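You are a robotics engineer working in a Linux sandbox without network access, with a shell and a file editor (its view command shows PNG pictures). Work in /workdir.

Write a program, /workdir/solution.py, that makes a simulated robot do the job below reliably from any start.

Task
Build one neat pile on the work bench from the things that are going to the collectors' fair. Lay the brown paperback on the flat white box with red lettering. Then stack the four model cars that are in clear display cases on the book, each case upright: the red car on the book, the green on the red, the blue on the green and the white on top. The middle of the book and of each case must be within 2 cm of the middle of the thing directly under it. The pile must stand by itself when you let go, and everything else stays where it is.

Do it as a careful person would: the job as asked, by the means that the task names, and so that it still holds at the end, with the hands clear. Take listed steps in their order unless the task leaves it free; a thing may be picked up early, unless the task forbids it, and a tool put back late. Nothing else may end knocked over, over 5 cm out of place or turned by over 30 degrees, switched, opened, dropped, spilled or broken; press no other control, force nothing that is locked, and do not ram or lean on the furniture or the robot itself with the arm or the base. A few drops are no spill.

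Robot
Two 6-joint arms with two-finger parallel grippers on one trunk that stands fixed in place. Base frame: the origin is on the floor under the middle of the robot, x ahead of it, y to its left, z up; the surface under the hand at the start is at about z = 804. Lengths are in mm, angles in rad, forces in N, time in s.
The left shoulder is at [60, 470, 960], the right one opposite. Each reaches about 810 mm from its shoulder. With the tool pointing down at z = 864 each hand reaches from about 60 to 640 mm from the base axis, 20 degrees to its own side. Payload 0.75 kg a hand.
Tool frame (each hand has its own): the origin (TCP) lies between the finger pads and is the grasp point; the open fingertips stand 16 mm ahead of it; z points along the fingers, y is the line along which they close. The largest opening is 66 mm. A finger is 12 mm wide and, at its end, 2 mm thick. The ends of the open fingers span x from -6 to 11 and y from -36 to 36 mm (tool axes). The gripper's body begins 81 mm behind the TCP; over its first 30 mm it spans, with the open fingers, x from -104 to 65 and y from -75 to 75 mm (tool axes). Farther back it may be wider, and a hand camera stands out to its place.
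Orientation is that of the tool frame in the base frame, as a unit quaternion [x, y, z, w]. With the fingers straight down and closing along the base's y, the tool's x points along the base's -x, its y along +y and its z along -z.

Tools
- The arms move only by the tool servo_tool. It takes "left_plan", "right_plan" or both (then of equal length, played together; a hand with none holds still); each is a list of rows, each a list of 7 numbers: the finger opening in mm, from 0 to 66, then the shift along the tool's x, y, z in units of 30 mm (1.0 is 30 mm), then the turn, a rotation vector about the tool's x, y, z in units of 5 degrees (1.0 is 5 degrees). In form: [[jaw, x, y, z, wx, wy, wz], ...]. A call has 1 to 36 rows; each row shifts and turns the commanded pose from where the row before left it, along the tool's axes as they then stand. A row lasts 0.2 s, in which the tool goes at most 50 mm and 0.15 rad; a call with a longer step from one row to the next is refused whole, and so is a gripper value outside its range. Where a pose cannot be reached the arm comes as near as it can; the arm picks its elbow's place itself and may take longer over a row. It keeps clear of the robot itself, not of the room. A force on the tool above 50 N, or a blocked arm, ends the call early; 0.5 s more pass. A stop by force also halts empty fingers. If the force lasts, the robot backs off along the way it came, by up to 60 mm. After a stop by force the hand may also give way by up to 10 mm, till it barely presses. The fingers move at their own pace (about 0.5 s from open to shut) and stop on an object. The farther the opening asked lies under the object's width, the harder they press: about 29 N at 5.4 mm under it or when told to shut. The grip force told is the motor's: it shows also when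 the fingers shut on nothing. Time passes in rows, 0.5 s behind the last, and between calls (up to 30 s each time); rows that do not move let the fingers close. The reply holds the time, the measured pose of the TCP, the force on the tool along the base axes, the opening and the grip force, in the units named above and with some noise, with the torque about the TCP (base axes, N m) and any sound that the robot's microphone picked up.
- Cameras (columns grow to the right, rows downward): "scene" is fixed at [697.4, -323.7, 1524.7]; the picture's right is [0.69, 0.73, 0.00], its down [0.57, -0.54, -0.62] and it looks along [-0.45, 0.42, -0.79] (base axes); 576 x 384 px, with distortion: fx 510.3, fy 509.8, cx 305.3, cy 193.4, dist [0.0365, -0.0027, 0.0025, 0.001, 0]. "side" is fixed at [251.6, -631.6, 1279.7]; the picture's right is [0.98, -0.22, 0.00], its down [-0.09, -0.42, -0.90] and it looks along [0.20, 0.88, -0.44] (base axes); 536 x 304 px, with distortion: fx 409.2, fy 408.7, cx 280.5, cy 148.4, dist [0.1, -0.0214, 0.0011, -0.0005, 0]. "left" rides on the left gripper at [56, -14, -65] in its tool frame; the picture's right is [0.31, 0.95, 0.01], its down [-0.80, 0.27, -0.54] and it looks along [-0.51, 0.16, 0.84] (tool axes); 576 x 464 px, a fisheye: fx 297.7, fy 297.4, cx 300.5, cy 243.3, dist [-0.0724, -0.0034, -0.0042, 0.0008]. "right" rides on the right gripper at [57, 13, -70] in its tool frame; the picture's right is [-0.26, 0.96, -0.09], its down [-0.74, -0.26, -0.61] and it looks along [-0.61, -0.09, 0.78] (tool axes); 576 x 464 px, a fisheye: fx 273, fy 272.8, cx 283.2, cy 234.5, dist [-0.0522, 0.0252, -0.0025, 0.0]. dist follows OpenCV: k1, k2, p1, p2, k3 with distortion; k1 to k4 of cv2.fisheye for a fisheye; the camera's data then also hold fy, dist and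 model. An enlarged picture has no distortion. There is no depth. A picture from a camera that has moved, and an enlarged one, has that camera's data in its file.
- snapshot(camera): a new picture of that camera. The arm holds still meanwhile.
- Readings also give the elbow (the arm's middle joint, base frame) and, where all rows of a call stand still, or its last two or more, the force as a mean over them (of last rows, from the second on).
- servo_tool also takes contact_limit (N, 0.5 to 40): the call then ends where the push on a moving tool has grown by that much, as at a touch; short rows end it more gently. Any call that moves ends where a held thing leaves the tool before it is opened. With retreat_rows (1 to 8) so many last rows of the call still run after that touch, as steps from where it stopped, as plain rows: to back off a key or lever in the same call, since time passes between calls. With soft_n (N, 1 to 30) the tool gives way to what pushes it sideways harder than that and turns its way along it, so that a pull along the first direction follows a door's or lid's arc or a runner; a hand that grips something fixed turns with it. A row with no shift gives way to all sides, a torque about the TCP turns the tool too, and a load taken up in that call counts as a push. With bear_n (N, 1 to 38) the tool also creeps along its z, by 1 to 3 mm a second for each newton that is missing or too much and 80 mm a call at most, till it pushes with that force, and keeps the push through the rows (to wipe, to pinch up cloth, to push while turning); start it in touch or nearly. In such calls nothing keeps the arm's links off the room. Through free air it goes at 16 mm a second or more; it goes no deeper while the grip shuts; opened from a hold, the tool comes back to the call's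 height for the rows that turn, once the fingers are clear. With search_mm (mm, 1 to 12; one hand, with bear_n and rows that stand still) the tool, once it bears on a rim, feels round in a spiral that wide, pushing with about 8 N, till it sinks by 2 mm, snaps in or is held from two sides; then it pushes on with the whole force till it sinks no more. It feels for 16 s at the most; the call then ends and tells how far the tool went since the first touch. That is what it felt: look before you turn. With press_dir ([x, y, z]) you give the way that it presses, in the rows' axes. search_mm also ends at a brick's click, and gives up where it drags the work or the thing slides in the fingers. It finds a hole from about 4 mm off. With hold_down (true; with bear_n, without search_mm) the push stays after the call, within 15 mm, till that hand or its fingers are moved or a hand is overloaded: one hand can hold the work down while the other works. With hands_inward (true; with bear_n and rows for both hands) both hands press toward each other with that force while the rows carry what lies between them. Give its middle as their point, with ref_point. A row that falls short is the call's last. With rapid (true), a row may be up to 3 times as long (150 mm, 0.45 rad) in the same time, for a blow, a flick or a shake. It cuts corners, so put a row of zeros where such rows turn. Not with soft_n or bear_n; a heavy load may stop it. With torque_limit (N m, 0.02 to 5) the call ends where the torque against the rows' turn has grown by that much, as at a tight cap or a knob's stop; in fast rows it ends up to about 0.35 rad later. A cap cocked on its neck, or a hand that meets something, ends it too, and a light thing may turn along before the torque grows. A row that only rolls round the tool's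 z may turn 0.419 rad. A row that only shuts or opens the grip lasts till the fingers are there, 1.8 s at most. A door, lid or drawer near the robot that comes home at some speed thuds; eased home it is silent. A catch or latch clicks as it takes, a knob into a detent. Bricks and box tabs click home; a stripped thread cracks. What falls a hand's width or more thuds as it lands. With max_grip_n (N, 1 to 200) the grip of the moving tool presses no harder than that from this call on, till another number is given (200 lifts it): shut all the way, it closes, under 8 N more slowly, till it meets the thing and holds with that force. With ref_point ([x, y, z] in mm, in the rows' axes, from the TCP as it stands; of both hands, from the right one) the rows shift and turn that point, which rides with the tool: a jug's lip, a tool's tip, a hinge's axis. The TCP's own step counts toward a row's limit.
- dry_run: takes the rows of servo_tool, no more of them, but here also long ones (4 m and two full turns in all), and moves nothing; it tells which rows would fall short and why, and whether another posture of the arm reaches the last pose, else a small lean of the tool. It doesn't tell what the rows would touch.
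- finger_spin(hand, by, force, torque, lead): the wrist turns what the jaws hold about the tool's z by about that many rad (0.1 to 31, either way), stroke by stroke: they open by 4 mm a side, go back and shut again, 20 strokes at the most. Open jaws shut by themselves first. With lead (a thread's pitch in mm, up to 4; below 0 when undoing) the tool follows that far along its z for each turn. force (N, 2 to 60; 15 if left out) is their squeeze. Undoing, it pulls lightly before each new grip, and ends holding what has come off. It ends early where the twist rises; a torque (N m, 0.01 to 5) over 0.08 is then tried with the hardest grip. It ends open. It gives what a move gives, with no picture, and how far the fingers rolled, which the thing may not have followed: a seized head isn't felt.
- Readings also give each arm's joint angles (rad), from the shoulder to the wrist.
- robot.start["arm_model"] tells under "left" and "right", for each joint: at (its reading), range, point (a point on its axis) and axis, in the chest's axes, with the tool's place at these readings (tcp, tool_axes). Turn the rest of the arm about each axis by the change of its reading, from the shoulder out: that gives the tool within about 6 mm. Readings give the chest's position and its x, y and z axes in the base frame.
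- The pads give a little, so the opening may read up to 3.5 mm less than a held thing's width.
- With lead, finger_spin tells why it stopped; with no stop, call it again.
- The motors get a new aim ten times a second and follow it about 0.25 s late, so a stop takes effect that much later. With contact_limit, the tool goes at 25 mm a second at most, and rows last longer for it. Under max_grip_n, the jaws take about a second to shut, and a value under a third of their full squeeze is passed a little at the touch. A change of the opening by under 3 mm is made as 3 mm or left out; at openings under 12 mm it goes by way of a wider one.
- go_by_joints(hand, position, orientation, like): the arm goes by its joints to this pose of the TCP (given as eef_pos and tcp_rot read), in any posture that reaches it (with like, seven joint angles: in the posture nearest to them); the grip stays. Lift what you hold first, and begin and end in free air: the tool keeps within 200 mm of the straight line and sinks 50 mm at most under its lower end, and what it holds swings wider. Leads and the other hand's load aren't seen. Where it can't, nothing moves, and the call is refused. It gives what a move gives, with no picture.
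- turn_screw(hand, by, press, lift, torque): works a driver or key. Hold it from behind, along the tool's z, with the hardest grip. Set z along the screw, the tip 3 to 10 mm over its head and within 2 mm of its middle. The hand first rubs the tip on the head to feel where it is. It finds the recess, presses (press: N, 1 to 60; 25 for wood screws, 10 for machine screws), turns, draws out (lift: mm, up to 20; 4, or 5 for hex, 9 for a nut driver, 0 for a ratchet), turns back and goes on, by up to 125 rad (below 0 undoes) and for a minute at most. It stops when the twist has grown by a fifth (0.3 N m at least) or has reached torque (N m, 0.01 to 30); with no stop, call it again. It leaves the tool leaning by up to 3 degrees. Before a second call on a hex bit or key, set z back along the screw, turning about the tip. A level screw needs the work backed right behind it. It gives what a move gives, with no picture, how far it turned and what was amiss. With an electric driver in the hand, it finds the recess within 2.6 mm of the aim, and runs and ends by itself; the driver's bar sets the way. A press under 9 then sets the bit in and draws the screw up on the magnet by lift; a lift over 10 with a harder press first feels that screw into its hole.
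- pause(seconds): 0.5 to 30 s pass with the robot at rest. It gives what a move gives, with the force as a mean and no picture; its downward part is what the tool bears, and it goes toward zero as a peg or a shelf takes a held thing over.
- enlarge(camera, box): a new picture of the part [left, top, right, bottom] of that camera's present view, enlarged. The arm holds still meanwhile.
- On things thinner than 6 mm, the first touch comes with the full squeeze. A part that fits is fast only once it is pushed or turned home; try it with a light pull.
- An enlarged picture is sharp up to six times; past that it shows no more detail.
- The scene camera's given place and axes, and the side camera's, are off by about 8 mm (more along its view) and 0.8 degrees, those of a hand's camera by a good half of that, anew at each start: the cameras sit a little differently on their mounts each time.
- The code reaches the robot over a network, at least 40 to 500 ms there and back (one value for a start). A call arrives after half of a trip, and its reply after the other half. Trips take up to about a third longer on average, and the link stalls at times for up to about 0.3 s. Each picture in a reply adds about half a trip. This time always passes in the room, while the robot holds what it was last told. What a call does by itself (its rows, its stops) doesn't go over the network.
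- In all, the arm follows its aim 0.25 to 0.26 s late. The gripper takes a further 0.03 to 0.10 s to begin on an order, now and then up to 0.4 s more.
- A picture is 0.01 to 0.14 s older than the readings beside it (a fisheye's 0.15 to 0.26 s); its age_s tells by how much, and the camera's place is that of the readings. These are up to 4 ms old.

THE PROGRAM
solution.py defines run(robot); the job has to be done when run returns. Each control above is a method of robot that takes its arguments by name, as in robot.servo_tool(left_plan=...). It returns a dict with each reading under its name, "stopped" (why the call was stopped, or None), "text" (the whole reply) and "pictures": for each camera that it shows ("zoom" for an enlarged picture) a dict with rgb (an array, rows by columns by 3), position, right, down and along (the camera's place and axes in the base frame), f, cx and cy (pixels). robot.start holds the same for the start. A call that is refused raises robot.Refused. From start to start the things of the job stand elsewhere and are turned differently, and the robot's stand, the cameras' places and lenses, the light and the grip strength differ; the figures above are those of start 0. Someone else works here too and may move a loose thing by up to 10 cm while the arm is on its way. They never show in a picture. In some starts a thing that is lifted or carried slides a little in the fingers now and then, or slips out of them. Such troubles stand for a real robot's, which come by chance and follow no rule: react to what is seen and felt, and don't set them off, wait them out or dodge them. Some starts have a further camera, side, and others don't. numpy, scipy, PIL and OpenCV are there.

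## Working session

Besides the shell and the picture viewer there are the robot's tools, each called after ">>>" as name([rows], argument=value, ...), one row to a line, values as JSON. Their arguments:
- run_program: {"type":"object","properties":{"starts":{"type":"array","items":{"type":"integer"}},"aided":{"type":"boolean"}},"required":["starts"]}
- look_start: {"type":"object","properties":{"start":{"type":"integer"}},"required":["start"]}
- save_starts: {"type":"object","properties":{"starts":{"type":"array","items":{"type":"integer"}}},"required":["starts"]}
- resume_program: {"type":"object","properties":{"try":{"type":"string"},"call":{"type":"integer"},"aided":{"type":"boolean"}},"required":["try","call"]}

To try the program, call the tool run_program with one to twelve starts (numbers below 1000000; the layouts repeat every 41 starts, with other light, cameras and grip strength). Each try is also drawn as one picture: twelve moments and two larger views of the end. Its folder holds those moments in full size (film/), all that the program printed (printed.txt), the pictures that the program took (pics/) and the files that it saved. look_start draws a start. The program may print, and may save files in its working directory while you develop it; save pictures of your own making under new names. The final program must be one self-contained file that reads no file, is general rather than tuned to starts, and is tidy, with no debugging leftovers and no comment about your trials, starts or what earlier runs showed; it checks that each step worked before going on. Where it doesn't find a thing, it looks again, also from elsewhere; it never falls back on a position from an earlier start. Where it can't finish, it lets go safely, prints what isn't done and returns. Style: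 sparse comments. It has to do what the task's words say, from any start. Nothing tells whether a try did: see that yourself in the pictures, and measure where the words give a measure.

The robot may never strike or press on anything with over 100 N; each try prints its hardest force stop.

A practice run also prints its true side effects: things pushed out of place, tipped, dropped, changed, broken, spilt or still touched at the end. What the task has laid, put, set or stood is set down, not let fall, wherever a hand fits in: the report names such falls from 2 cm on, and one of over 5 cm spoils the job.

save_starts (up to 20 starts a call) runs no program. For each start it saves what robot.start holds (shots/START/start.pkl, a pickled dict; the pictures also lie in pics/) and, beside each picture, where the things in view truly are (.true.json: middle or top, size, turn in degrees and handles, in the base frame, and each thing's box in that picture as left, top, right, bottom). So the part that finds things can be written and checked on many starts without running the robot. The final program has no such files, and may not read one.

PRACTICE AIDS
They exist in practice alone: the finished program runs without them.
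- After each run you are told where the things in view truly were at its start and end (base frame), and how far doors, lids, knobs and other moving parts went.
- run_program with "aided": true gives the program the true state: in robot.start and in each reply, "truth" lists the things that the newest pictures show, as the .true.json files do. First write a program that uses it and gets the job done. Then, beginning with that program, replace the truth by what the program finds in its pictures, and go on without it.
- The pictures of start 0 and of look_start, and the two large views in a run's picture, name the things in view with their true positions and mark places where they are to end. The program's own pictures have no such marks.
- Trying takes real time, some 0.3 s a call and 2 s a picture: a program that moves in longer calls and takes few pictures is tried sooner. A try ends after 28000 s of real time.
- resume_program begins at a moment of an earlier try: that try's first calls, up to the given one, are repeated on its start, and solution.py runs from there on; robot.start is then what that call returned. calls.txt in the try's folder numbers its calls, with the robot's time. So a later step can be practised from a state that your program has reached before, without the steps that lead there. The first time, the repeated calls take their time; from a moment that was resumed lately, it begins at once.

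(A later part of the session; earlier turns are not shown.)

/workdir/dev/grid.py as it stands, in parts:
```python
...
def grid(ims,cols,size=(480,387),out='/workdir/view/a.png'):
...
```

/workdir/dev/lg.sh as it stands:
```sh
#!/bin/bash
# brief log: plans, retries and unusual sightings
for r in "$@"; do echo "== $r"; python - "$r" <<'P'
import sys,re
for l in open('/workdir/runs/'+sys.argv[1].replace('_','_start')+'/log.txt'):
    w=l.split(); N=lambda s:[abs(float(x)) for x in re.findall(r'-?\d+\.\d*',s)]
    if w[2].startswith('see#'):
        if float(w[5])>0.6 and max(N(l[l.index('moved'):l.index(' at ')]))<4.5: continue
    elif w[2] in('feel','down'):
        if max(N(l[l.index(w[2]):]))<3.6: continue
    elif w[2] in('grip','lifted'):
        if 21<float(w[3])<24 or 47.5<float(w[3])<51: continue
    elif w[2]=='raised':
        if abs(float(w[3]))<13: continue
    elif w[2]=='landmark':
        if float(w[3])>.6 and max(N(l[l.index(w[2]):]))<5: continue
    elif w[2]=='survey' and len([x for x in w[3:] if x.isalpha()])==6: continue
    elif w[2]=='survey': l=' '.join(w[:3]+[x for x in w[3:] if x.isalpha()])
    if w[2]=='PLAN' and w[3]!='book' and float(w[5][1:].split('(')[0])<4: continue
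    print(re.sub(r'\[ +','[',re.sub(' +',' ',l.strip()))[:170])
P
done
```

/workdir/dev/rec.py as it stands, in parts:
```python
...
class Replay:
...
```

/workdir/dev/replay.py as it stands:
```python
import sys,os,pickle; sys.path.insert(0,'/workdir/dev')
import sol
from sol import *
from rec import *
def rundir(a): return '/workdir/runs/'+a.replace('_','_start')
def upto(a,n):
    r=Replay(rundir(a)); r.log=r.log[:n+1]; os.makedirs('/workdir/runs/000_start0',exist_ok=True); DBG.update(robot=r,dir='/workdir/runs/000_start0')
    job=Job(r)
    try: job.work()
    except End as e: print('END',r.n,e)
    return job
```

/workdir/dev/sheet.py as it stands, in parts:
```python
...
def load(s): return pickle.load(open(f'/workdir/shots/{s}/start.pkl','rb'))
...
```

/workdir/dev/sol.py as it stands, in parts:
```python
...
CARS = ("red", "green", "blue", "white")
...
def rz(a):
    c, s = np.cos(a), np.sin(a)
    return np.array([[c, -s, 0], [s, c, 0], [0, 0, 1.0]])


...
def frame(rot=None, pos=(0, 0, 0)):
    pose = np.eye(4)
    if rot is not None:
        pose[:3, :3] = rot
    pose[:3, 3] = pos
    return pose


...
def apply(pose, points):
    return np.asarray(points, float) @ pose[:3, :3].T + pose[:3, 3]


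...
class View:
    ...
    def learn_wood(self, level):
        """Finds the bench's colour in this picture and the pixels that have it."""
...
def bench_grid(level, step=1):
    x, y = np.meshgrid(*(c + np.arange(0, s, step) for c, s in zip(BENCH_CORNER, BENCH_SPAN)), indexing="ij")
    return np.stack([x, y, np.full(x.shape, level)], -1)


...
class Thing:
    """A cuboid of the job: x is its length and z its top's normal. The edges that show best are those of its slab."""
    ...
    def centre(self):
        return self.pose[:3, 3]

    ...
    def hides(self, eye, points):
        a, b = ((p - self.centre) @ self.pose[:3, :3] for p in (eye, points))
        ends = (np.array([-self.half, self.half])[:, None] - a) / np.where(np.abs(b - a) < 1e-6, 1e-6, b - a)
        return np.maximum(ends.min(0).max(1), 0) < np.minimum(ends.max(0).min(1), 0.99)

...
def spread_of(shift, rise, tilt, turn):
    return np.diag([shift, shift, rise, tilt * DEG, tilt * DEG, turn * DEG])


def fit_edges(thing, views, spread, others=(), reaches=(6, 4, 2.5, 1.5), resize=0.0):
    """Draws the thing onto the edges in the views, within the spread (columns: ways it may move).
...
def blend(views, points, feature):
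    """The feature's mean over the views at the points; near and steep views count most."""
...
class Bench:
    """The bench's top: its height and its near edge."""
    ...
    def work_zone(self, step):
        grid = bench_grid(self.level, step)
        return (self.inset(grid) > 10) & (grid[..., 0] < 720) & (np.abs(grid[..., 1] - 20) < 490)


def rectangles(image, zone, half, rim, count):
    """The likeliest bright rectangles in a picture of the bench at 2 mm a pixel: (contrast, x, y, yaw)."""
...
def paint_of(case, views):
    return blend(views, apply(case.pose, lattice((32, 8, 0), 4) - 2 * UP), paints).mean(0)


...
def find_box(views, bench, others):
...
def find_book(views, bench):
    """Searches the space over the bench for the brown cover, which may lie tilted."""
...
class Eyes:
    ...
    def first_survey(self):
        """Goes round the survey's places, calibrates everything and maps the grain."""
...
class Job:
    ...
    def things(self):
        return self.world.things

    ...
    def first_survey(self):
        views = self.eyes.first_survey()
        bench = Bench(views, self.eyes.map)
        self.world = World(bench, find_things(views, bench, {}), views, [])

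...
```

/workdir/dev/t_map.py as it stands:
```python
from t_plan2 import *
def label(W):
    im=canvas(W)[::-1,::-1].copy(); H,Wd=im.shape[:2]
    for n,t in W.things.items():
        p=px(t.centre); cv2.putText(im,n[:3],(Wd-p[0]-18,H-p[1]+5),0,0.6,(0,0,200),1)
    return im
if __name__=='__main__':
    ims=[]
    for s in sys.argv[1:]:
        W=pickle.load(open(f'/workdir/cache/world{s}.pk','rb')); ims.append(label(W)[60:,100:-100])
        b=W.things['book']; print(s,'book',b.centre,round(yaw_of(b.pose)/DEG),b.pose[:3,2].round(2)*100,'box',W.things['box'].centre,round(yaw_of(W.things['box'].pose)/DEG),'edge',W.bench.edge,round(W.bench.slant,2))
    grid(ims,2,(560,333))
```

```bash
cd /workdir && for s in 30 31 34; do cp runs/027_start$s/w1.pk cache/world$s.pk; done; grep PLAN runs/027_start34/log.txt | head -7 | cut -c1-150; dev/lg.sh 027_29; sed -i "s/'rb')); ims/'rb')); W=W[0] if isinstance(W,tuple) else W; ims/" dev/t_map.py; python dev/t_map.py 30 34 29 18; ls shots | wc -l; ls cache | tr '\n' ' '
```

```text
[46 59s] PLAN red right c13.1(0.0 0.8) tip[-11.   0.   1.] head 26>45 pitch 32>32 jaw66 [608.2  49.7 824. ] > [ 550.  -336.   823.9] 45
[82 122s] PLAN green right c14.5(0.0 0.0) tip[25.  0.  0.] head -6>45 pitch 51>51 jaw66 [577.8 -74.2 823.9] > [550.   84.  823.9] -135
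[113 169s] PLAN green right c8.3(0.0 0.0) tip[11.  0.  1.] head 45>45 pitch 41>41 jaw66 [551.3  84.7 823.9] > [550.   84.  823.9] -135
[144 211s] PLAN green right c8.3(0.0 0.0) tip[11.  0.  1.] head 45>45 pitch 41>41 jaw66 [550.   83.6 823.9] > [550.   84.  823.9] -135
[178 255s] PLAN green right c8.3(0.0 0.0) tip[11.  0.  1.] head 46>45 pitch 41>41 jaw66 [551.   84.2 823.8] > [550.   84.  823.9] -135
[209 298s] PLAN green right c8.3(0.0 0.0) tip[11.  0.  1.] head 45>45 pitch 41>41 jaw66 [550.7  84.  824. ] > [550.   84.  823.9] -135
[245 345s] PLAN green right c8.3(0.0 0.0) tip[11.  0.  1.] head 45>45 pitch 41>41 jaw66 [551.3  83.5 824. ] > [550.   84.  823.9] -135
== 027_29
[44 54s] PLAN book left c10.6(7.2 1.5) tip[59. 12. 0.] head -94>-70 pitch 39>25 jaw66 [454.5 232.1 865.6] > [319.5 42.8 844.3] 110
[81 120s] RETRY the left hand is held up
[144 198s] PLAN book right c14.7(2.9 9.5) tip[-53. 45. 0.] head 74>74 pitch 25>25 jaw66 [333.2 21.9 844.2] > [324.1 24.4 844.5] 104
[172 238s] landmark 0.75 [7.1 -3.3 -11.9]
[173 238s] see#13 book share 0.54 [168, 188] moved [-2.9 -1.2 -0.7] [-0.3 0.8 0.6] at [329.2 29.1 859.2]
[173 238s] RETRY the book cannot be set down as it sits in the fingers
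[197 266s] RETRY there is no place for the book
[258 338s] PLAN book right c8.8(1.6 7.2) tip[-67. 18. 0.] head 80>80 pitch 25>25 jaw66 [357.9 32.9 844. ] > [324.5 30.5 845. ] 95
[267 357s] see#16 book share 0.91 [171] moved [0.7 5. -4.1] [0.1 0.6 -0.6] at [360.1 33.7 843.3]
[304 402s] PLAN book right c8.1(1.1 6.8) tip[-72. 0. 0.] head 95>95 pitch 19>25 jaw66 [325.6 21.1 844.9] > [322.5 35.8 845.3] 95
[330 436s] landmark 0.83 [6.3 -6. -0.2]
[356 471s] see#33 red share 0.38 [68] moved [0.6 -3.1 0. ] [-0. 0. 0.3] at [500.8 -143.5 826.7]
[357 471s] see#34 red share 0.26 [68, 58] moved [0.3 -3.1 0. ] [-0. 0. 0.4] at [500.6 -143.5 826.7]
[357 471s] RETRY the red is not where it should be
[535 702s] see#63 white share 0.74 [49, 48] moved [1.4 -1. -14.1] [-9.3 -2.9 1. ] at [319.1 35.9 1044.9]
[544 715s] see#66 white share 0.53 [68, 69] moved [3.3 -10.6 -1.5] [0.1 -0.1 -1. ] at [324.2 28.8 1015.8]
30 book [473.6 246.4 868.7] 85 [ -0.  -0. 100.] box [322.8  13.9 818.9] 60 edge 254.0 0.07
34 book [480.4 258.8 865.6] -83 [  1.  -0. 100.] box [414.2 -56.8 815.3] 106 edge 308.0 -0.12
29 book [453.9 232.7 864. ] 87 [  0.  -0. 100.] box [320.9  37.5 816.7] 110 edge 242.0 0.05
18 book [462.8 314.5 853.3] -86 [ -0.  -0. 100.] box [348.7  54.6 804.7] 128 edge 284.0 -0.08
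50
1.pkl 11.pkl 14.pkl 16.pkl 2.pkl 23.pkl 27.pkl 33.pkl 35.pkl 4.pkl 40.pkl 5.pkl np6.pk sights013_33.pk sights014_2.pk sights018_1.pk sights018_11.pk sights018_16.pk sights018_40.pk sights021_10.pk sights021_12.pk sights021_13.pk sights021_15.pk sights021_3.pk sights021_6.pk sights021_7.pk sights021_9.pk things1.pk things11.pk things14.pk things16.pk things2.pk things23.pk things27.pk things33.pk things35.pk things4.pk things40.pk things5.pk v40.pk w11.pk world1.pk world10.pk world11.pk world12.pk world13.pk world14.pk world15.pk world16.pk world17.pk world18.pk world19.pk world2.pk world20.pk world21.pk world22.pk world23.pk world24.pk world25.pk world26.pk world27.pk world28.pk world29.pk world3.pk world30.pk world31.pk world32.pk world33.pk world34.pk world35.pk world4.pk world40.pk world5.pk world52.pk world57.pk world59.pk world6.pk world7.pk world8.pk world9.pk 
```

View /workdir/view/a.png

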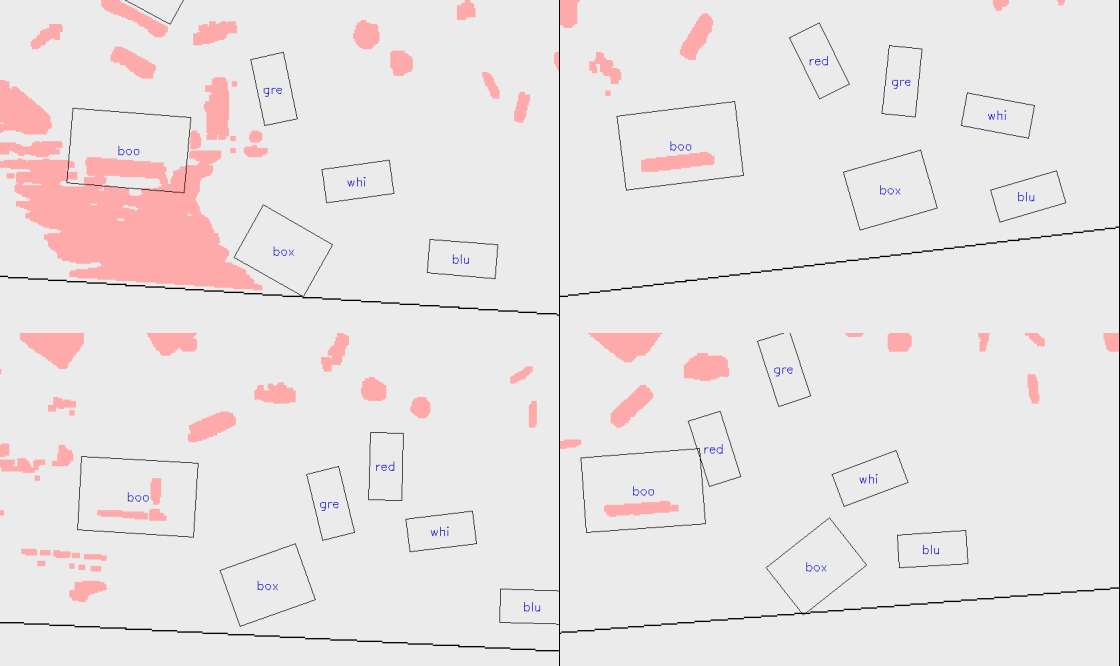

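```bash
cd /workdir && sed -n 1,125p src/b_view.py; cat dev/t_looks.py dev/grid.py
```

```text
# ---------------------------------------------------------------- pictures

class View:
    """A picture with its lens and the best known pose of its camera."""

    def __init__(self, picture, camera):
        self.camera = camera
        self.rgb = cv2.GaussianBlur(picture["rgb"].astype(np.float32), (0, 0), 0.6)
        self.focal = np.array([picture["f"], picture.get("fy", picture["f"])])
        self.centre = np.array([picture["cx"], picture["cy"]])
        self.model = picture.get("model")
        self.dist = np.array(picture["dist"], float) if self.model else np.zeros(5)
        u, _, v = np.linalg.svd(np.array([picture["right"], picture["down"], picture["along"]]).T)
        self.given = frame(u @ v, picture["position"])
        self.pose = self.given
        self.clear = np.ones(self.rgb.shape[:2], np.uint8)
        if self.model == "fisheye":
            lit = (cv2.GaussianBlur(self.rgb.max(2), (0, 0), 2) > 45).astype(np.uint8)
            hull = cv2.convexHull(cv2.findNonZero(lit))
            self.clear = cv2.fillConvexPoly(np.zeros_like(lit), hull, 1)
        self.clear = cv2.erode(self.clear, np.ones((7, 7), np.uint8), borderValue=0)
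        self.wood, self.features = None, {}

    @property
    def eye(self):
        return self.pose[:3, 3]

    def project(self, points, pose=None):
        pose = self.pose if pose is None else pose
        local = (np.asarray(points, float) - pose[:3, 3]) @ pose[:3, :3]
        x, y, z, k = local[..., 0], local[..., 1], local[..., 2], self.dist
        if self.model == "fisheye":
            r = np.maximum(np.hypot(x, y), 1e-9)
            t = np.arctan2(r, z)
            s = np.minimum(t, 1.4) ** 2
            gain = t * (1 + s * (k[0] + s * (k[1] + s * (k[2] + s * k[3])))) / r
            u, v = x * gain, y * gain
        else:
            x, y = x / np.maximum(z, 1e-3), y / np.maximum(z, 1e-3)
            s = np.minimum(x * x + y * y, 1.2)
            gain = 1 + s * (k[0] + s * (k[1] + s * k[4]))
            u = x * gain + 2 * k[2] * x * y + k[3] * (s + 2 * x * x)
            v = y * gain + 2 * k[3] * x * y + k[2] * (s + 2 * y * y)
        return np.clip(np.stack([u, v], -1) * self.focal + self.centre, -1e4, 1e4)

    def rays(self, pixels):
        """Unit rays in the camera's axes."""
        flat, k = (np.asarray(pixels, float).reshape(-1, 2) - self.centre) / self.focal, self.dist
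        if self.model == "fisheye":
            r = np.linalg.norm(flat, axis=1)
            t = r
            for _ in range(12):
                s = np.minimum(t, 1.4) ** 2
                t = r / (1 + s * (k[0] + s * (k[1] + s * (k[2] + s * k[3]))))
            return np.c_[unit(flat) * np.sin(t)[:, None], np.cos(t)]
        flat = cv2.undistortPoints(flat[:, None], np.eye(3), k)[:, 0]
        return unit(np.c_[flat, np.ones(len(flat))])

    def sample(self, pixels, image=None):
        image = self.rgb if image is None else image
        flat = pixels.reshape(-1, 2).astype(np.float32)
        count = len(flat)
        flat = np.r_[flat, np.zeros((1024 - count % 1024, 2), np.float32)].reshape(-1, 1024, 2)
        mode = cv2.INTER_NEAREST if image.dtype == np.uint8 else cv2.INTER_LINEAR
        values = cv2.remap(image, flat, None, mode).reshape((-1,) + image.shape[2:])
        return values[:count].reshape(pixels.shape[:-1] + image.shape[2:])

    def sees(self, pixels):
        return self.sample(pixels, self.clear) > 0

    def blank(self, points, grow=7):
        """Marks the hull of the points as hiding what lies behind it."""
        hull = cv2.convexHull(np.round(self.project(points)).astype(np.int32))
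        cv2.fillConvexPoly(self.clear, hull, 0)
        cv2.polylines(self.clear, [hull], True, 0, 2 * grow)

    def learn_wood(self, level):
        """Finds the bench's colour in this picture and the pixels that have it."""
        spots = self.project(bench_grid(level, 10)[11:].reshape(-1, 3))
        seen = tint(self.sample(spots[self.sees(spots)]))
        seen = seen[(seen[:, 2] > 0.2) & (seen[:, 0] > 3.6) & (np.abs(seen[:, 1] - 0.18) < 0.22)]
        self.tone = np.median(seen, 0) if len(seen) > 20 else np.array([5.0, 0.18, 0.5])
        self.tint = tint(cv2.GaussianBlur(self.rgb, (0, 0), 0.8)) - self.tone.astype(np.float32)
        light, red, yellow = self.tint.transpose(2, 0, 1)
        shade = np.minimum(light, 0)
        self.wood = ((np.abs(red + 0.1 * shade) < 0.11 - 0.05 * shade) & (light > -1.1)
                     & (yellow > -0.5 * self.tone[2] - 0.15 * shade) & (yellow < 0.27 - 0.35 * shade) & (self.clear > 0)).astype(np.uint8)


def tint(rgb):
    """Log brightness, red over green and green over blue."""
    log = np.log(rgb + 10)
    return np.stack([log.mean(-1), log[..., 0] - log[..., 1], log[..., 1] - log[..., 2]], -1)


def on_level(pose, rays, level):
    way = rays @ pose[:3, :3].T
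    return pose[:3, 3] + way * ((level - pose[2, 3]) / np.minimum(way[:, 2], -0.02))[:, None]


BENCH_CORNER = np.array([200.0, -500.0])
BENCH_SPAN = (560, 1040)


def bench_grid(level, step=1):
    x, y = np.meshgrid(*(c + np.arange(0, s, step) for c, s in zip(BENCH_CORNER, BENCH_SPAN)), indexing="ij")
    return np.stack([x, y, np.full(x.shape, level)], -1)


# ---------------------------------------------------------------- the bench's grain as a map

def grain(view, level):
    """The wood grain seen from straight above at 1 mm a pixel, and how much each pixel counts."""
    points = bench_grid(level, 4)
    pixels = view.project(points)
    size = np.linalg.svd(np.stack(np.gradient(pixels, 4, axis=(0, 1)), -1), compute_uv=False)[..., 1]
    spread = np.array([[0.25, 0, 0], [0, 0.25, 0]])

    def full(image):
        return cv2.warpAffine(image.astype(np.float32), spread, BENCH_SPAN[::-1], borderMode=cv2.BORDER_REPLICATE,
                              flags=cv2.INTER_LINEAR | cv2.WARP_INVERSE_MAP)

    def blur(image, sigma):
        return cv2.GaussianBlur(image, (0, 0), sigma)

import sys; sys.path.insert(0,'/workdir/dev')
from replay import *
oc=sol.calibrate
def cal(scene,level,arms,covs,sights):
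    r=oc(scene,level,arms,covs,sights)
    print('ties',[(a.hand[0],len(t[0])) for a,_,t,_ in sights],'level',round(r[1],1),[ (a.calibrated/DEG) for a in arms]); return r
sol.calibrate=cal
ol=GrainMap.locate; last={}
def loc(s,v,sp):
    p=v.pose; t=ol(s,v,sp); last['t']=t; last['d']=difference(p,v.pose); return t
GrainMap.locate=loc
olook=Eyes.look
def look(s,arm,*a):
    v=olook(s,arm,*a); d=difference(arm.chain(arm.read+arm.calibrated)[0],arm.pose)
    print(s.robot.n,arm.hand[0],'q',(arm.read/DEG).round().astype(int),'ties',last['t'] and len(last['t'][0]),d[:3],d[3:]/DEG); return v
Eyes.look=look
upto(sys.argv[1],int(sys.argv[2]))
import cv2,numpy as np
def grid(ims,cols,size=(480,387),out='/workdir/view/a.png'):
    T=[]
    for im in ims:
        im=np.clip(im,0,255).astype(np.uint8)
        if im.ndim==2: im=np.dstack([im]*3)
        s=min(size[0]/im.shape[1],size[1]/im.shape[0]); im=cv2.resize(im,None,fx=s,fy=s,interpolation=cv2.INTER_AREA if s<1 else cv2.INTER_LINEAR)
        t=np.zeros((size[1],size[0],3),np.uint8); t[:im.shape[0],:im.shape[1]]=im[:size[1],:size[0]]; T.append(t)
    while len(T)%cols: T.append(T[0]*0)
    cv2.imwrite(out,np.vstack([np.hstack(T[i:i+cols]) for i in range(0,len(T),cols)])[...,::-1])
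```

```bash
cd /workdir && cat > dev/mkviews.py <<'E'
"""Caches the first survey's views and bench of runs as cache/V<start>.pk"""
import sys,pickle; sys.path.insert(0,'/workdir/dev')
from sol import *
from rec import *
for a in sys.argv[1:]:
    r=Replay('/workdir/runs/'+a.replace('_','_start')); r.log=r.log[:60]; job=Job(r)
    try: views=job.eyes.first_survey()
    except End as e: print(a,e); continue
    pickle.dump((views,Bench(views,job.eyes.map)),open('/workdir/cache/V%s.pk'%a.split('_')[1],'wb'))
E
OMP_NUM_THREADS=1 python dev/mkviews.py 027_30 && ls -la cache/V30.pk && cat > dev/t_wood.py <<'E'
import sys,pickle; sys.path.insert(0,'/workdir/dev')
from sol import *
from grid import grid
views,bench=pickle.load(open('/workdir/cache/V%s.pk'%sys.argv[1],'rb')); ims=[]
for i in map(int,sys.argv[2:]):
    v=views[i]; v.learn_wood(bench.level); im=np.ascontiguousarray(v.rgb.clip(0,255).astype(np.uint8))
    cv2.drawContours(im,cv2.findContours((v.wood>0).astype(np.uint8),cv2.RETR_LIST,1)[0],-1,(0,0,255),1); ims.append(im)
print(len(views)); grid(ims,3,(480,380))
E
python dev/t_wood.py 30 2 3 -12 -11 -8 -7
```

```text
-rw-r--r-- 1 agent agent 155505621 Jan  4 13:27 cache/V30.pk
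16
```

View /workdir/view/a.png

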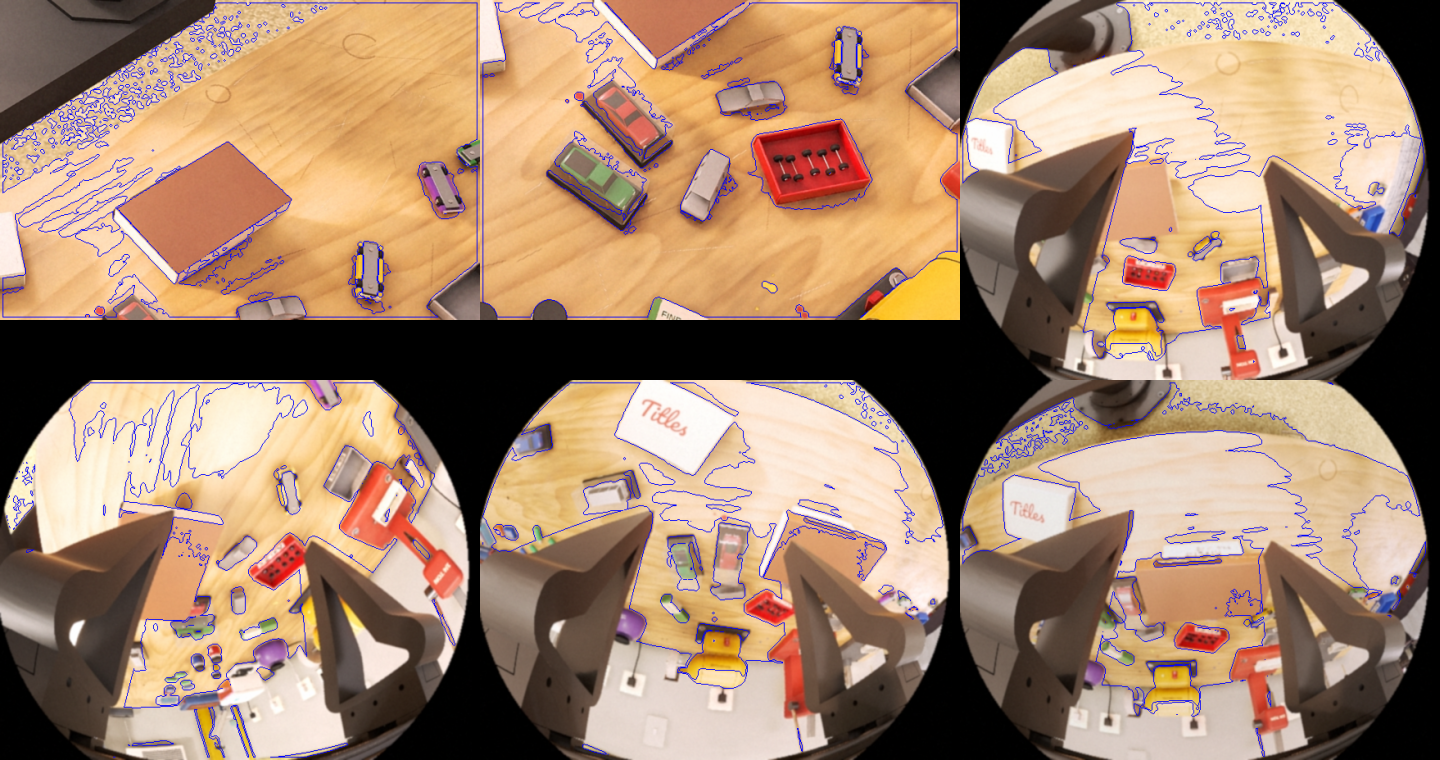

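```bash
cd /workdir && sed -i 's/    pickle.dump((views,Bench(views,job.eyes.map))/    b=Bench(views,job.eyes.map)\n    for v in views: v.features={}\n    pickle.dump((views,b)/' dev/mkviews.py && python - <<'E' > /tmp/list
import glob,os,re
best={}
for d in sorted(glob.glob('/workdir/runs/0*')):
    n,s=re.match(r'(\d+)_start(\d+)',os.path.basename(d)).groups()
    if os.path.exists(d+'/rec.pkl') and int(n)>=11 and int(n)!=26: best[int(s)]=n+'_'+s
print(*best.values(),sep='\n')
E
tr '\n' ' ' < /tmp/list; (cat /tmp/list | OMP_NUM_THREADS=1 xargs -P2 -n3 python dev/mkviews.py > /tmp/mk.log 2>&1 &) ; sed -n 1,334p src/e_things.py
```

```text
013_33 013_5 018_11 024_40 025_16 014_2 024_1 021_10 021_12 021_13 021_15 021_3 023_6 021_7 021_9 022_17 027_18 022_19 023_20 023_21 023_22 023_24 022_28 022_32 022_8 027_57 024_98 025_25 025_26 027_29 027_30 027_31 027_34 # ---------------------------------------------------------------- things

class Thing:
    """A cuboid of the job: x is its length and z its top's normal. The edges that show best are those of its slab."""

    def __init__(self, name, pose):
        self.name, self.pose, self.cased = name, pose, name in CARS
        size, slab, rise = {"box": ((120, 90, 30), (120, 90, 26), 0), "book": ((178, 112, 22), (178, 110.5, 21), 0)}.get(
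            name, ((102, 50, 47), (101.3, 49.5, 5.5), -19.3))
        self.half, self.slab, self.rise = np.array(size) / 2, np.array(slab) / 2, rise

    def at(self, pose):
        other = copy.copy(self)
        other.pose = pose
        return other

    @property
    def centre(self):
        return self.pose[:3, 3]

    @property
    def top(self):
        return self.centre[2] + np.abs(self.pose[2, :3]) @ self.half

    @property
    def bottom(self):
        return 2 * self.centre[2] - self.top

    @property
    def level(self):
        return self.pose[2, 2] > np.cos(4 * DEG)

    @property
    def corners(self):
        return apply(self.pose, CORNERS * self.half)

    @property
    def surface(self):
        return apply(self.pose, skin(self.half, 10))

    def distance(self, points):
        """Signed distance of the points from the thing."""
        out = np.abs((points - self.centre) @ self.pose[:3, :3]) - self.half
        return np.linalg.norm(np.maximum(out, 0), axis=-1) + np.minimum(out.max(-1), 0)

    def hides(self, eye, points):
        a, b = ((p - self.centre) @ self.pose[:3, :3] for p in (eye, points))
        ends = (np.array([-self.half, self.half])[:, None] - a) / np.where(np.abs(b - a) < 1e-6, 1e-6, b - a)
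        return np.maximum(ends.min(0).max(1), 0) < np.minimum(ends.max(0).min(1), 0.99)

    def solids(self):
        """The parts that cannot be seen through: the slab and the car on it."""
        slab, car = self.at(self.pose @ frame(pos=self.rise * UP)), self.at(self.pose @ frame(pos=-4 * UP))
        slab.half, car.half = self.slab + 0.5, np.array([38, 15, 12])
        return [slab, car] if self.cased else [slab]

    def outline(self, view, others=(), spacing=4):
        """The slab's edges that the view can show."""
        middle = self.rise * UP
        eye, edges = apply(inverse(self.pose), view.eye) - middle, []
        for a in range(3):
            b, c = (a + 1) % 3, (a + 2) % 3
            for s, t in itertools.product((-1, 1), repeat=2):
                facing = int(s * eye[b] > self.slab[b]) + int(t * eye[c] > self.slab[c])
                if facing == 1 or (facing == 2 and a != 2 and not self.cased):
                    spot, along = np.zeros(3), np.eye(3)[a] * self.slab[a]
                    spot[b], spot[c] = s * self.slab[b], t * self.slab[c]
                    edges.append((middle + spot - along, middle + spot + along, -spot))
        outline = Outline(edges, spacing, 2.5)
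        points = apply(self.pose, outline.points)
        shown = view.sees(view.project(points))
        for solid in self.solids()[1:] + [s for other in others if other.name != self.name for s in other.solids()]:
            shown &= ~solid.hides(view.eye, points)
        return outline.keep(shown)


def sharpness(view, point):
    """Pixels to a millimetre at the point."""
    return view.focal[0] / np.linalg.norm(view.eye - point)


def spread_of(shift, rise, tilt, turn):
    return np.diag([shift, shift, rise, tilt * DEG, tilt * DEG, turn * DEG])


def fit_edges(thing, views, spread, others=(), reaches=(6, 4, 2.5, 1.5), resize=0.0):
    """Draws the thing onto the edges in the views, within the spread (columns: ways it may move).
    Returns the fitted thing and the share of its outline that then lies on an edge."""
    views = [v for v in views if sharpness(v, thing.centre) > 0.55]
    count = spread.shape[1]
    x, fitted, share = np.zeros(count + 2), thing, 0.0
    for reach in reaches:
        found = []
        for view in views:
            outline = fitted.outline(view, others)
            if len(outline.points) > 8:
                pixels, normals = outline.in_picture(view, fitted.pose)
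                scale = sharpness(view, fitted.centre)
                offsets, weights = nearest_edges(view, pixels, normals, int(np.clip(reach * scale, 2, 24)), thing.cased)
                found.append((view, outline.points / np.r_[1 + resize * x[count:], 1], pixels + normals * offsets[:, None],
                              normals / max(1, scale * 0.7), weights))
        if sum((weights > 0).sum() for *_, weights in found) < 15:
            return thing, 0.0

        def misses(x):
            pose, size = nudged(thing.pose, spread @ x[:count]), np.r_[1 + resize * x[count:], 1]
            return np.concatenate([np.sum((view.project(apply(pose, points * size)) - pixels) * normals, 1)
                                   for view, points, pixels, normals, _ in found])

        weights = np.concatenate([weights for *_, weights in found])
        x, _ = least_squares(lambda x: (misses(x) * weights * 6 / (1.5 + reach), 2 * x), x, np.ones(len(x)), 4)
        fitted, size = thing.at(nudged(thing.pose, spread @ x[:count])), np.r_[1 + resize * x[count:], 1]
        fitted.half, fitted.slab = thing.half * size, thing.slab * size
        share = np.mean((np.abs(misses(x)) < 1.2) & (weights > 0))
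    return fitted, share


def evolve(merit, count, rng, rounds=14, size=1500):
    """Looks for the best of merit(x) with x about normally distributed."""
    tries = rng.normal(size=(3 * size, count))
    for width in np.geomspace(0.3, 0.01, rounds):
        best = tries[np.argsort(-merit(tries))[:size // 15]]
        mixed = best[rng.integers(len(best), size=(3, size))]
        tries = np.r_[best, mixed[0] + 0.7 * (mixed[1] - mixed[2]) * rng.random((size, 1))
                      + width * rng.normal(size=(size, count)) * rng.random((size, 1))]
    return best[0]


def all_nudged(pose, deltas):
    poses = np.tile(pose, (len(deltas), 1, 1))
    poses[:, :3, :3] = Rotation.from_rotvec(deltas[:, 3:]).as_matrix() @ pose[:3, :3]
    poses[:, :3, 3] += deltas[:, :3]
    return poses


def track(thing, views, spread, others=()):
    """Like fit_edges, for a thing that may lie well away from where it is thought to be."""
    outlines = [(view, thing.outline(view, others, 6)) for view in views]
    outlines = [(view, outline) for view, outline in outlines if len(outline.points) > 5]
    count = sum(len(outline.points) for _, outline in outlines)
    near = fit_edges(thing, views, spread, others, (4, 2.5, 1.5))
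    if not count or near[1] > 0.75:
        return near

    def merit(tries):
        poses = np.r_[[thing.pose], all_nudged(thing.pose, tries @ spread.T)]
        edges = sum(edge_merit(view, outline, poses, thing.cased, np.clip(sharpness(view, thing.centre), 1.2, 3.0))
                    for view, outline in outlines)
        return edges[1:] / count - 0.004 * (tries ** 2).sum(1)

    found = thing.at(nudged(thing.pose, spread @ evolve(merit, spread.shape[1], np.random.default_rng(0), 9, 500)))
    far = fit_edges(found, views, spread, others, (3, 2, 1.5))
    return far if far[1] > near[1] + 0.1 else near


# ---------------------------------------------------------------- finding things in many views

def colours(view):
    return view.tint * [1, 2, 2]


def blackness(view):
    return ramp(-view.tint[..., 0], 0.4, 1.0)


def whiteness(view):
    return ramp(-view.tint[..., 2] / view.tone[2], 0.25, 0.7) * ramp(view.tint[..., 0], -0.14, 0.06)


def redness(view):
    return ramp(view.tint[..., 1], 0.12, 0.35) * ramp(-view.tint[..., 2] / view.tone[2], 0.1, 0.5)


def brownness(view):
    light, red, yellow = view.tint.transpose(2, 0, 1)
    return ramp(red - 0.25 * light - 0.5 * yellow, 0.05, 0.2) * (np.abs(red - 0.2) < 0.26) * (np.abs(light + 0.47) < 0.45)


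def paints(view):
    """How much each pixel has of the cars' four colours."""
    light, red, yellow = view.tint.transpose(2, 0, 1)
    red, yellow = red + 0.75 * view.tone[1], yellow + 0.85 * view.tone[2]
    return np.dstack([ramp(red, 0.35, 0.6) * (yellow < 0.4), ramp(-red, 0.1, 0.25) * ramp(yellow, 0.1, 0.25),
                      ramp(-yellow, 0.12, 0.3) * (red < 0.1), 0.7 * whiteness(view) * (np.hypot(red, yellow) < 0.22)])


def blend(views, points, feature):
    """The feature's mean over the views at the points; near and steep views count most."""
    total, weights = 0, 0.02
    for view in views:
        if feature not in view.features:
            view.features[feature] = np.atleast_3d(feature(view)).astype(np.float32)
        image, pixels, ray = view.features[feature], view.project(points), points - view.eye
        span = np.linalg.norm(ray, axis=-1)
        weight = view.sees(pixels) * np.minimum(view.focal[0] / span, 1.2) * (0.1 + (ray[..., 2] / span) ** 2)
        total = total + view.sample(pixels, image) * weight[..., None]
        weights = weights + weight[..., None]
    return total / weights


class Bench:
    """The bench's top: its height and its near edge."""

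    def __init__(self, views, grain_map):
        self.level = grain_map.level
        along = np.arange(-400.0, 400, 8)
        lines = np.array(list(itertools.product(np.arange(170.0, 360, 2), np.arange(-0.26, 0.26, 0.004))))
        cells = np.stack(np.broadcast_arrays(lines[:, :1] + lines[:, 1:] * along, along)) - BENCH_CORNER[:, None, None]
        wood = np.cumsum(grain_map.agreement() - 0.6, 0)
        merit = -0.02 * ndimage.map_coordinates(wood, cells, order=1).mean(1)
        image = blend(views, bench_grid(self.level, 2) - [40, 0, 0], colours)
        step = np.clip(image[2:] - image[:-2], -0.1, 0.1).transpose(2, 0, 1) * 10
        merit += np.linalg.norm([ndimage.map_coordinates(s, (cells + [[[38]], [[0]]]) / 2, order=1).mean(1) for s in step], axis=0)
        self.edge, self.slant = lines[np.argmax(merit)]

    def inset(self, points):
        """How far the points lie behind the near edge."""
        return (points[..., 0] - self.edge - self.slant * points[..., 1]) / np.hypot(1, self.slant)

    def work_zone(self, step):
        grid = bench_grid(self.level, step)
        return (self.inset(grid) > 10) & (grid[..., 0] < 720) & (np.abs(grid[..., 1] - 20) < 490)


def rectangles(image, zone, half, rim, count):
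    """The likeliest bright rectangles in a picture of the bench at 2 mm a pixel: (contrast, x, y, yaw)."""
    reach = int(np.hypot(*half) / 2) + 5
    grid = np.stack(np.mgrid[-reach:reach + 1, -reach:reach + 1], -1) * 2.0
    yaws, scores = np.arange(0, np.pi, 4 * DEG), []
    for yaw in yaws:
        out = (np.abs(grid @ rz(yaw)[:2, :2]) - half).max(-1)
        inner, outer = ramp(-out, -1, 1) * ramp(out, -rim - 1, -rim + 1), ramp(out, 0, 2) * ramp(-out, -7, -5)
        scores.append(cv2.filter2D(image.astype(np.float32), -1, inner / inner.sum() - outer / outer.sum()))
    best, which, found = np.max(scores, 0) * zone, np.argmax(scores, 0), []
    for _ in range(count):
        i, j = np.unravel_index(np.argmax(best), best.shape)
        found.append((best[i, j], *(BENCH_CORNER + [2 * i, 2 * j]), yaws[which[i, j]]))
        cv2.circle(best, (int(j), int(i)), int(half[1] * 0.75), -1.0, -1)
    return found


def paint_of(case, views):
    return blend(views, apply(case.pose, lattice((32, 8, 0), 4) - 2 * UP), paints).mean(0)


def evidence(thing, share, views, level):
    """The outline's share, and more where a piled case shows its car: dark edges show poorly against the pile."""
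    piled = thing.cased and thing.bottom > level + 40
    return share + 0.22 * (piled and any(paint_of(thing, [view])[CARS.index(thing.name)] > 0.15 for view in views))


def find_cases(views, bench, others, height):
    """The cases that stand upright at that height, by their cars' colours."""
    dark, found = blend(views, bench_grid(height + 4, 2), blackness)[..., 0], {}
    for contrast, x, y, yaw in rectangles(dark, bench.work_zone(2), np.array([50.5, 24.8]), 6, 10):
        case = Thing(CARS[0], frame(rz(yaw), (x, y, height + 23.5)))
        shown = [v for v in views if not any(o.hides(v.eye, case.centre[None])[0] for o in others if not o.cased)]
        paint = paint_of(case, shown or views)
        case.name = CARS[np.argmax(paint)]
        case, share = fit_edges(case, views, spread_of(4, 0.3, 0, 4), others, resize=0.02)
        case.merit = contrast * share * min(paint.max(), 0.3)
        if contrast > 0.1 and share > 0.4 and paint.max() > 0.08 and case.merit > getattr(found.get(case.name), "merit", 0):
            found[case.name] = case
    return found


def find_box(views, bench, others):
    white = blend(views, bench_grid(bench.level + 30, 2), whiteness)[..., 0]
    for contrast, x, y, yaw in rectangles(white, bench.work_zone(2), np.array([60, 45]), 14, 3):
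        box = Thing("box", frame(rz(yaw), (x, y, bench.level + 15)))
        box, share = fit_edges(box, views, spread_of(4, 0.7, 0, 4), others, resize=0.02)
        letters = blend(views, apply(box.pose, lattice((36, 14, 0), 1.5) + box.half[2] * UP), redness).mean()
        if contrast > 0.25 and share > 0.4 and letters > 0.005:
            return box
    return None


def find_book(views, bench):
    """Searches the space over the bench for the brown cover, which may lie tilted."""
    step, heights, level = 4, np.arange(14, 135, 6), bench.level
    brown = np.dstack([blend(views, bench_grid(level + h, step), brownness)[..., 0] for h in heights])
    mass = ndimage.uniform_filter(brown * bench.work_zone(step)[..., None], (20, 20, 1), mode="constant").max(2)
    cover = Thing("book", np.eye(4))
    half = cover.slab * [1, 1, 0]
    rim = np.array([p for p in lattice(half, 11) if np.any(np.abs(p[:2]) > half[:2] - 1)])
    outward = np.sign(rim) * (np.abs(rim) > half - 1)
    probes = np.r_[rim - 5 * outward, rim * 0.6, rim + 5 * outward]
    signs = np.repeat([1, 0.5, -1], len(rim)) / len(rim)
    spread, rng, best = np.diag([25, 25, 22, 20 * DEG, 20 * DEG, 35 * DEG]), np.random.default_rng(0), (None, 0.4)
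    for _ in range(3):
        i, j = np.unravel_index(np.argmax(mass), mass.shape)
        mass[max(i - 25, 0):i + 25, max(j - 25, 0):j + 25] = 0
        for yaw in (0, np.pi / 2):
            seed = frame(rz(yaw), (*(BENCH_CORNER + [step * i, step * j]), level + 60))

            def merit(tries):
                poses = all_nudged(seed, tries @ spread)
                points = probes @ poses[:, :3, :3].transpose(0, 2, 1) + poses[:, None, :3, 3]
                cells = (points - [*BENCH_CORNER, level + heights[0]]) / [step, step, 6]
                return ndimage.map_coordinates(brown, cells.transpose(2, 0, 1), order=1) @ signs

            pose = nudged(seed, spread @ evolve(merit, 6, rng, size=900))
            book, share = fit_edges(cover.at(pose @ frame(pos=-cover.slab[2] * UP)), views, spread_of(6, 8, 5, 4),
                                    reaches=(9, 6, 4, 2.5, 1.5), resize=0.02)
            if share > best[1] and blend(views, apply(book.pose, rim * 0.7 + cover.slab[2] * UP), brownness).mean() > 0.35:
                best = book, share
        if best[1] > 0.55:
            break
    return best[0]


def find_things(views, bench, known):
    """The things of the job that the views show; known ones are looked for where they were, first."""
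    things = {}
    for name, old in known.items():
        thing, share = fit_edges(old, views, spread_of(3, 1, 0.5, 2), known.values())
        if evidence(thing, share, views, bench.level) > 0.5:
            things[name] = thing
    found = {"book": things.get("book") or find_book(views, bench)}
    found["box"] = things.get("box") or find_box(views, bench, [t for t in found.values() if t])
    things.update({name: thing for name, thing in found.items() if thing})
    if "box" not in things and "box" in known:
        box, share = track(known["box"], views, spread_of(12, 0.3, 0, 8), things.values())
        if share > 0.55:
            things["box"] = box
        elif "book" in things and offset_on(things["book"], known["box"]) < 40:
            things["box"] = known["box"]
    for below in (None,) + PILE[:-1]:
        if set(CARS) - set(things) and (below is None or (below in things and things[below].level)):
            height = things[below].top if below else bench.level
            things = {**find_cases(views, bench, list(things.values()), height), **things}
    return things
```

```bash
cd /workdir && ls shots | sort -n | tr '\n' ' '; cat dev/truth.py; python -c "
import json;d=json.load(open('/workdir/shots/30/pics/000_scene.true.json'));print(d['things'][:3])"; sleep 200; ls cache/V*.pk | wc -l; cat /tmp/mk.log; pgrep -f mkviews | wc -l
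```

```text
0 1 2 3 4 5 6 7 8 9 10 11 12 13 14 15 16 17 18 19 20 21 22 23 24 25 26 27 28 29 30 31 32 33 34 35 36 37 38 39 40 41 42 43 45 49 57 82 98 139 import json,glob
def things(s):
    T={}
    for f in glob.glob(f'/workdir/shots/{s}/pics/*.true.json'):
        for t in json.load(open(f))['things']:
            T[(t['name'],tuple(t['centre']))]=t
    return [t for k,t in sorted(T.items())]
[{'name': 'paperback', 'centre': [471.0, 246.0, 870.0], 'size': [22.0, 112.0, 178.0], 'yaw': -94.0, 'tilt': 90, 'foot_top_z': [859.0, 881.0], 'box': [354, 184, 452, 261]}, {'name': 'document box', 'centre': [322.0, 12.0, 820.0], 'size': [120.0, 90.0, 30.0], 'yaw': 61.0, 'tilt': 0, 'foot_top_z': [805.0, 835.0], 'box': [247, 222, 307, 270]}, {'name': 'cased model car', 'centre': [532.0, 105.0, 828.0], 'size': [102.0, 50.0, 47.0], 'yaw': -2.0, 'tilt': 0, 'foot_top_z': [805.0, 852.0], 'box': [348, 258, 399, 315]}]
33
0
```

```bash
cd /workdir && cat > dev/t_cases.py <<'E'
"""Candidates of find_cases on cached surveys, against the truth."""
import sys,pickle; sys.path.insert(0,'/workdir/dev')
from sol import *
import truth
for s in sys.argv[1:]:
    views,bench=pickle.load(open('/workdir/cache/V%s.pk'%s,'rb'))
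    T=np.array([t['centre'][:2] for t in truth.things(s) if t['name']=='cased model car'])
    book=find_book(views,bench); others=[t for t in (book,find_box(views,bench,[book] if book else [])) if t]; height=bench.level
    pickle.dump(others,open('/workdir/cache/O%s.pk'%s,'wb'))
    dark=blend(views,bench_grid(height+4,2),blackness)[...,0]; rows=[]
    for contrast,x,y,yaw in rectangles(dark,bench.work_zone(2),np.array([50.5,24.8]),6,10):
        case=Thing(CARS[0],frame(rz(yaw),(x,y,height+23.5)))
        shown=[v for v in views if not any(o.hides(v.eye,case.centre[None])[0] for o in others if not o.cased)]
        paint=paint_of(case,shown or views)
        case,share=fit_edges(case,views,spread_of(4,0.3,0,4),others,resize=0.02)
        ring=np.array([(x,y,-20) for x in range(-40,41,8) for y in (-32,32)]+[(x,y,-20) for x in (-58,58) for y in range(-20,21,8)])
        rim=blend(shown or views,apply(case.pose,ring),paints).mean(0)[paint.argmax()]
        rows.append((int(s),np.linalg.norm(T-case.centre[:2],axis=1).min(),contrast,share,paint.max(),paint.argmax(),rim,x,y))
    pickle.dump(rows,open('/tmp/cand%s.pk'%s,'wb'))
E
sed 's/.*_//' /tmp/list | OMP_NUM_THREADS=1 xargs -P2 -n3 python dev/t_cases.py; cat > /tmp/b.py <<'E'
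import glob,pickle,numpy as np
np.set_printoptions(precision=2,suppress=True,linewidth=150)
R=np.array([r for f in glob.glob('/tmp/cand*.pk') for r in pickle.load(open(f,'rb'))])
T=R[R[:,1]<22]; F=R[R[:,1]>=22]; print(len(T))
for k in (2,3,4): print(T[np.argsort(T[:,k])[:3]])
print(T[np.argsort(-T[:,6]/T[:,4])[:3]])
print('false'); print(F[(F[:,2]>0.1)&(F[:,3]>0.35)&(F[:,4]>0.05)])
print(R[R[:,0]==30][:6])
E
python /tmp/b.py
```

```text
132
[[ 57.     5.67   0.15   0.9    0.23   1.     0.02 466.    -4.  ]
 [ 32.     6.9    0.16   0.88   0.51   0.     0.02 516.   138.  ]
 [ 31.    11.49   0.16   0.94   0.3    1.     0.02 466.     8.  ]]
[[ 16.     4.85   0.22   0.75   0.35   0.     0.01 460.    56.  ]
 [ 16.     5.17   0.22   0.85   0.38   1.     0.03 464.     0.  ]
 [  9.     6.95   0.19   0.87   0.24   0.     0.   466.   238.  ]]
[[ 30.     1.48   0.18   0.91   0.19   0.     0.02 534.   104.  ]
 [ 98.     5.14   0.2    0.93   0.21   1.     0.02 464.    -4.  ]
 [ 57.     5.68   0.21   0.89   0.22   0.     0.   430.    74.  ]]
[[  17.      7.      0.23    0.91    0.42    3.      0.14  502.   -334.  ]
 [  18.      7.05    0.23    0.91    0.51    3.      0.16  480.    -28.  ]
 [  33.      4.5     0.26    0.89    0.42    3.      0.12  510.   -138.  ]]
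false
[[  34.     32.25    0.2  ...    0.09  542.    -72.  ]
 [  34.     33.35    0.18 ...    0.09  574.     60.  ]
 [  34.     42.33    0.17 ...    0.06  614.    -78.  ]
 ...
 [  17.    238.74    0.15 ...    0.49  718.    248.  ]
 [  17.     35.06    0.15 ...    0.07  336.   -214.  ]
 [  17.    265.32    0.14 ...    0.38  712.    288.  ]]
[[  30.    208.84    0.33    0.59    0.94    0.      0.52  708.    216.  ]
 [  30.      0.59    0.21    0.95    0.31    1.      0.02  566.     28.  ]
 [  30.      2.06    0.18    0.95    0.36    2.      0.    312.   -256.  ]
 [  30.      1.48    0.18    0.91    0.19    0.      0.02  534.    104.  ]
 [  30.    221.18    0.17    0.23    0.87    0.      0.44  700.    252.  ]
 [  30.      1.38    0.16    0.89    0.51    3.      0.14  428.    -98.  ]]
```

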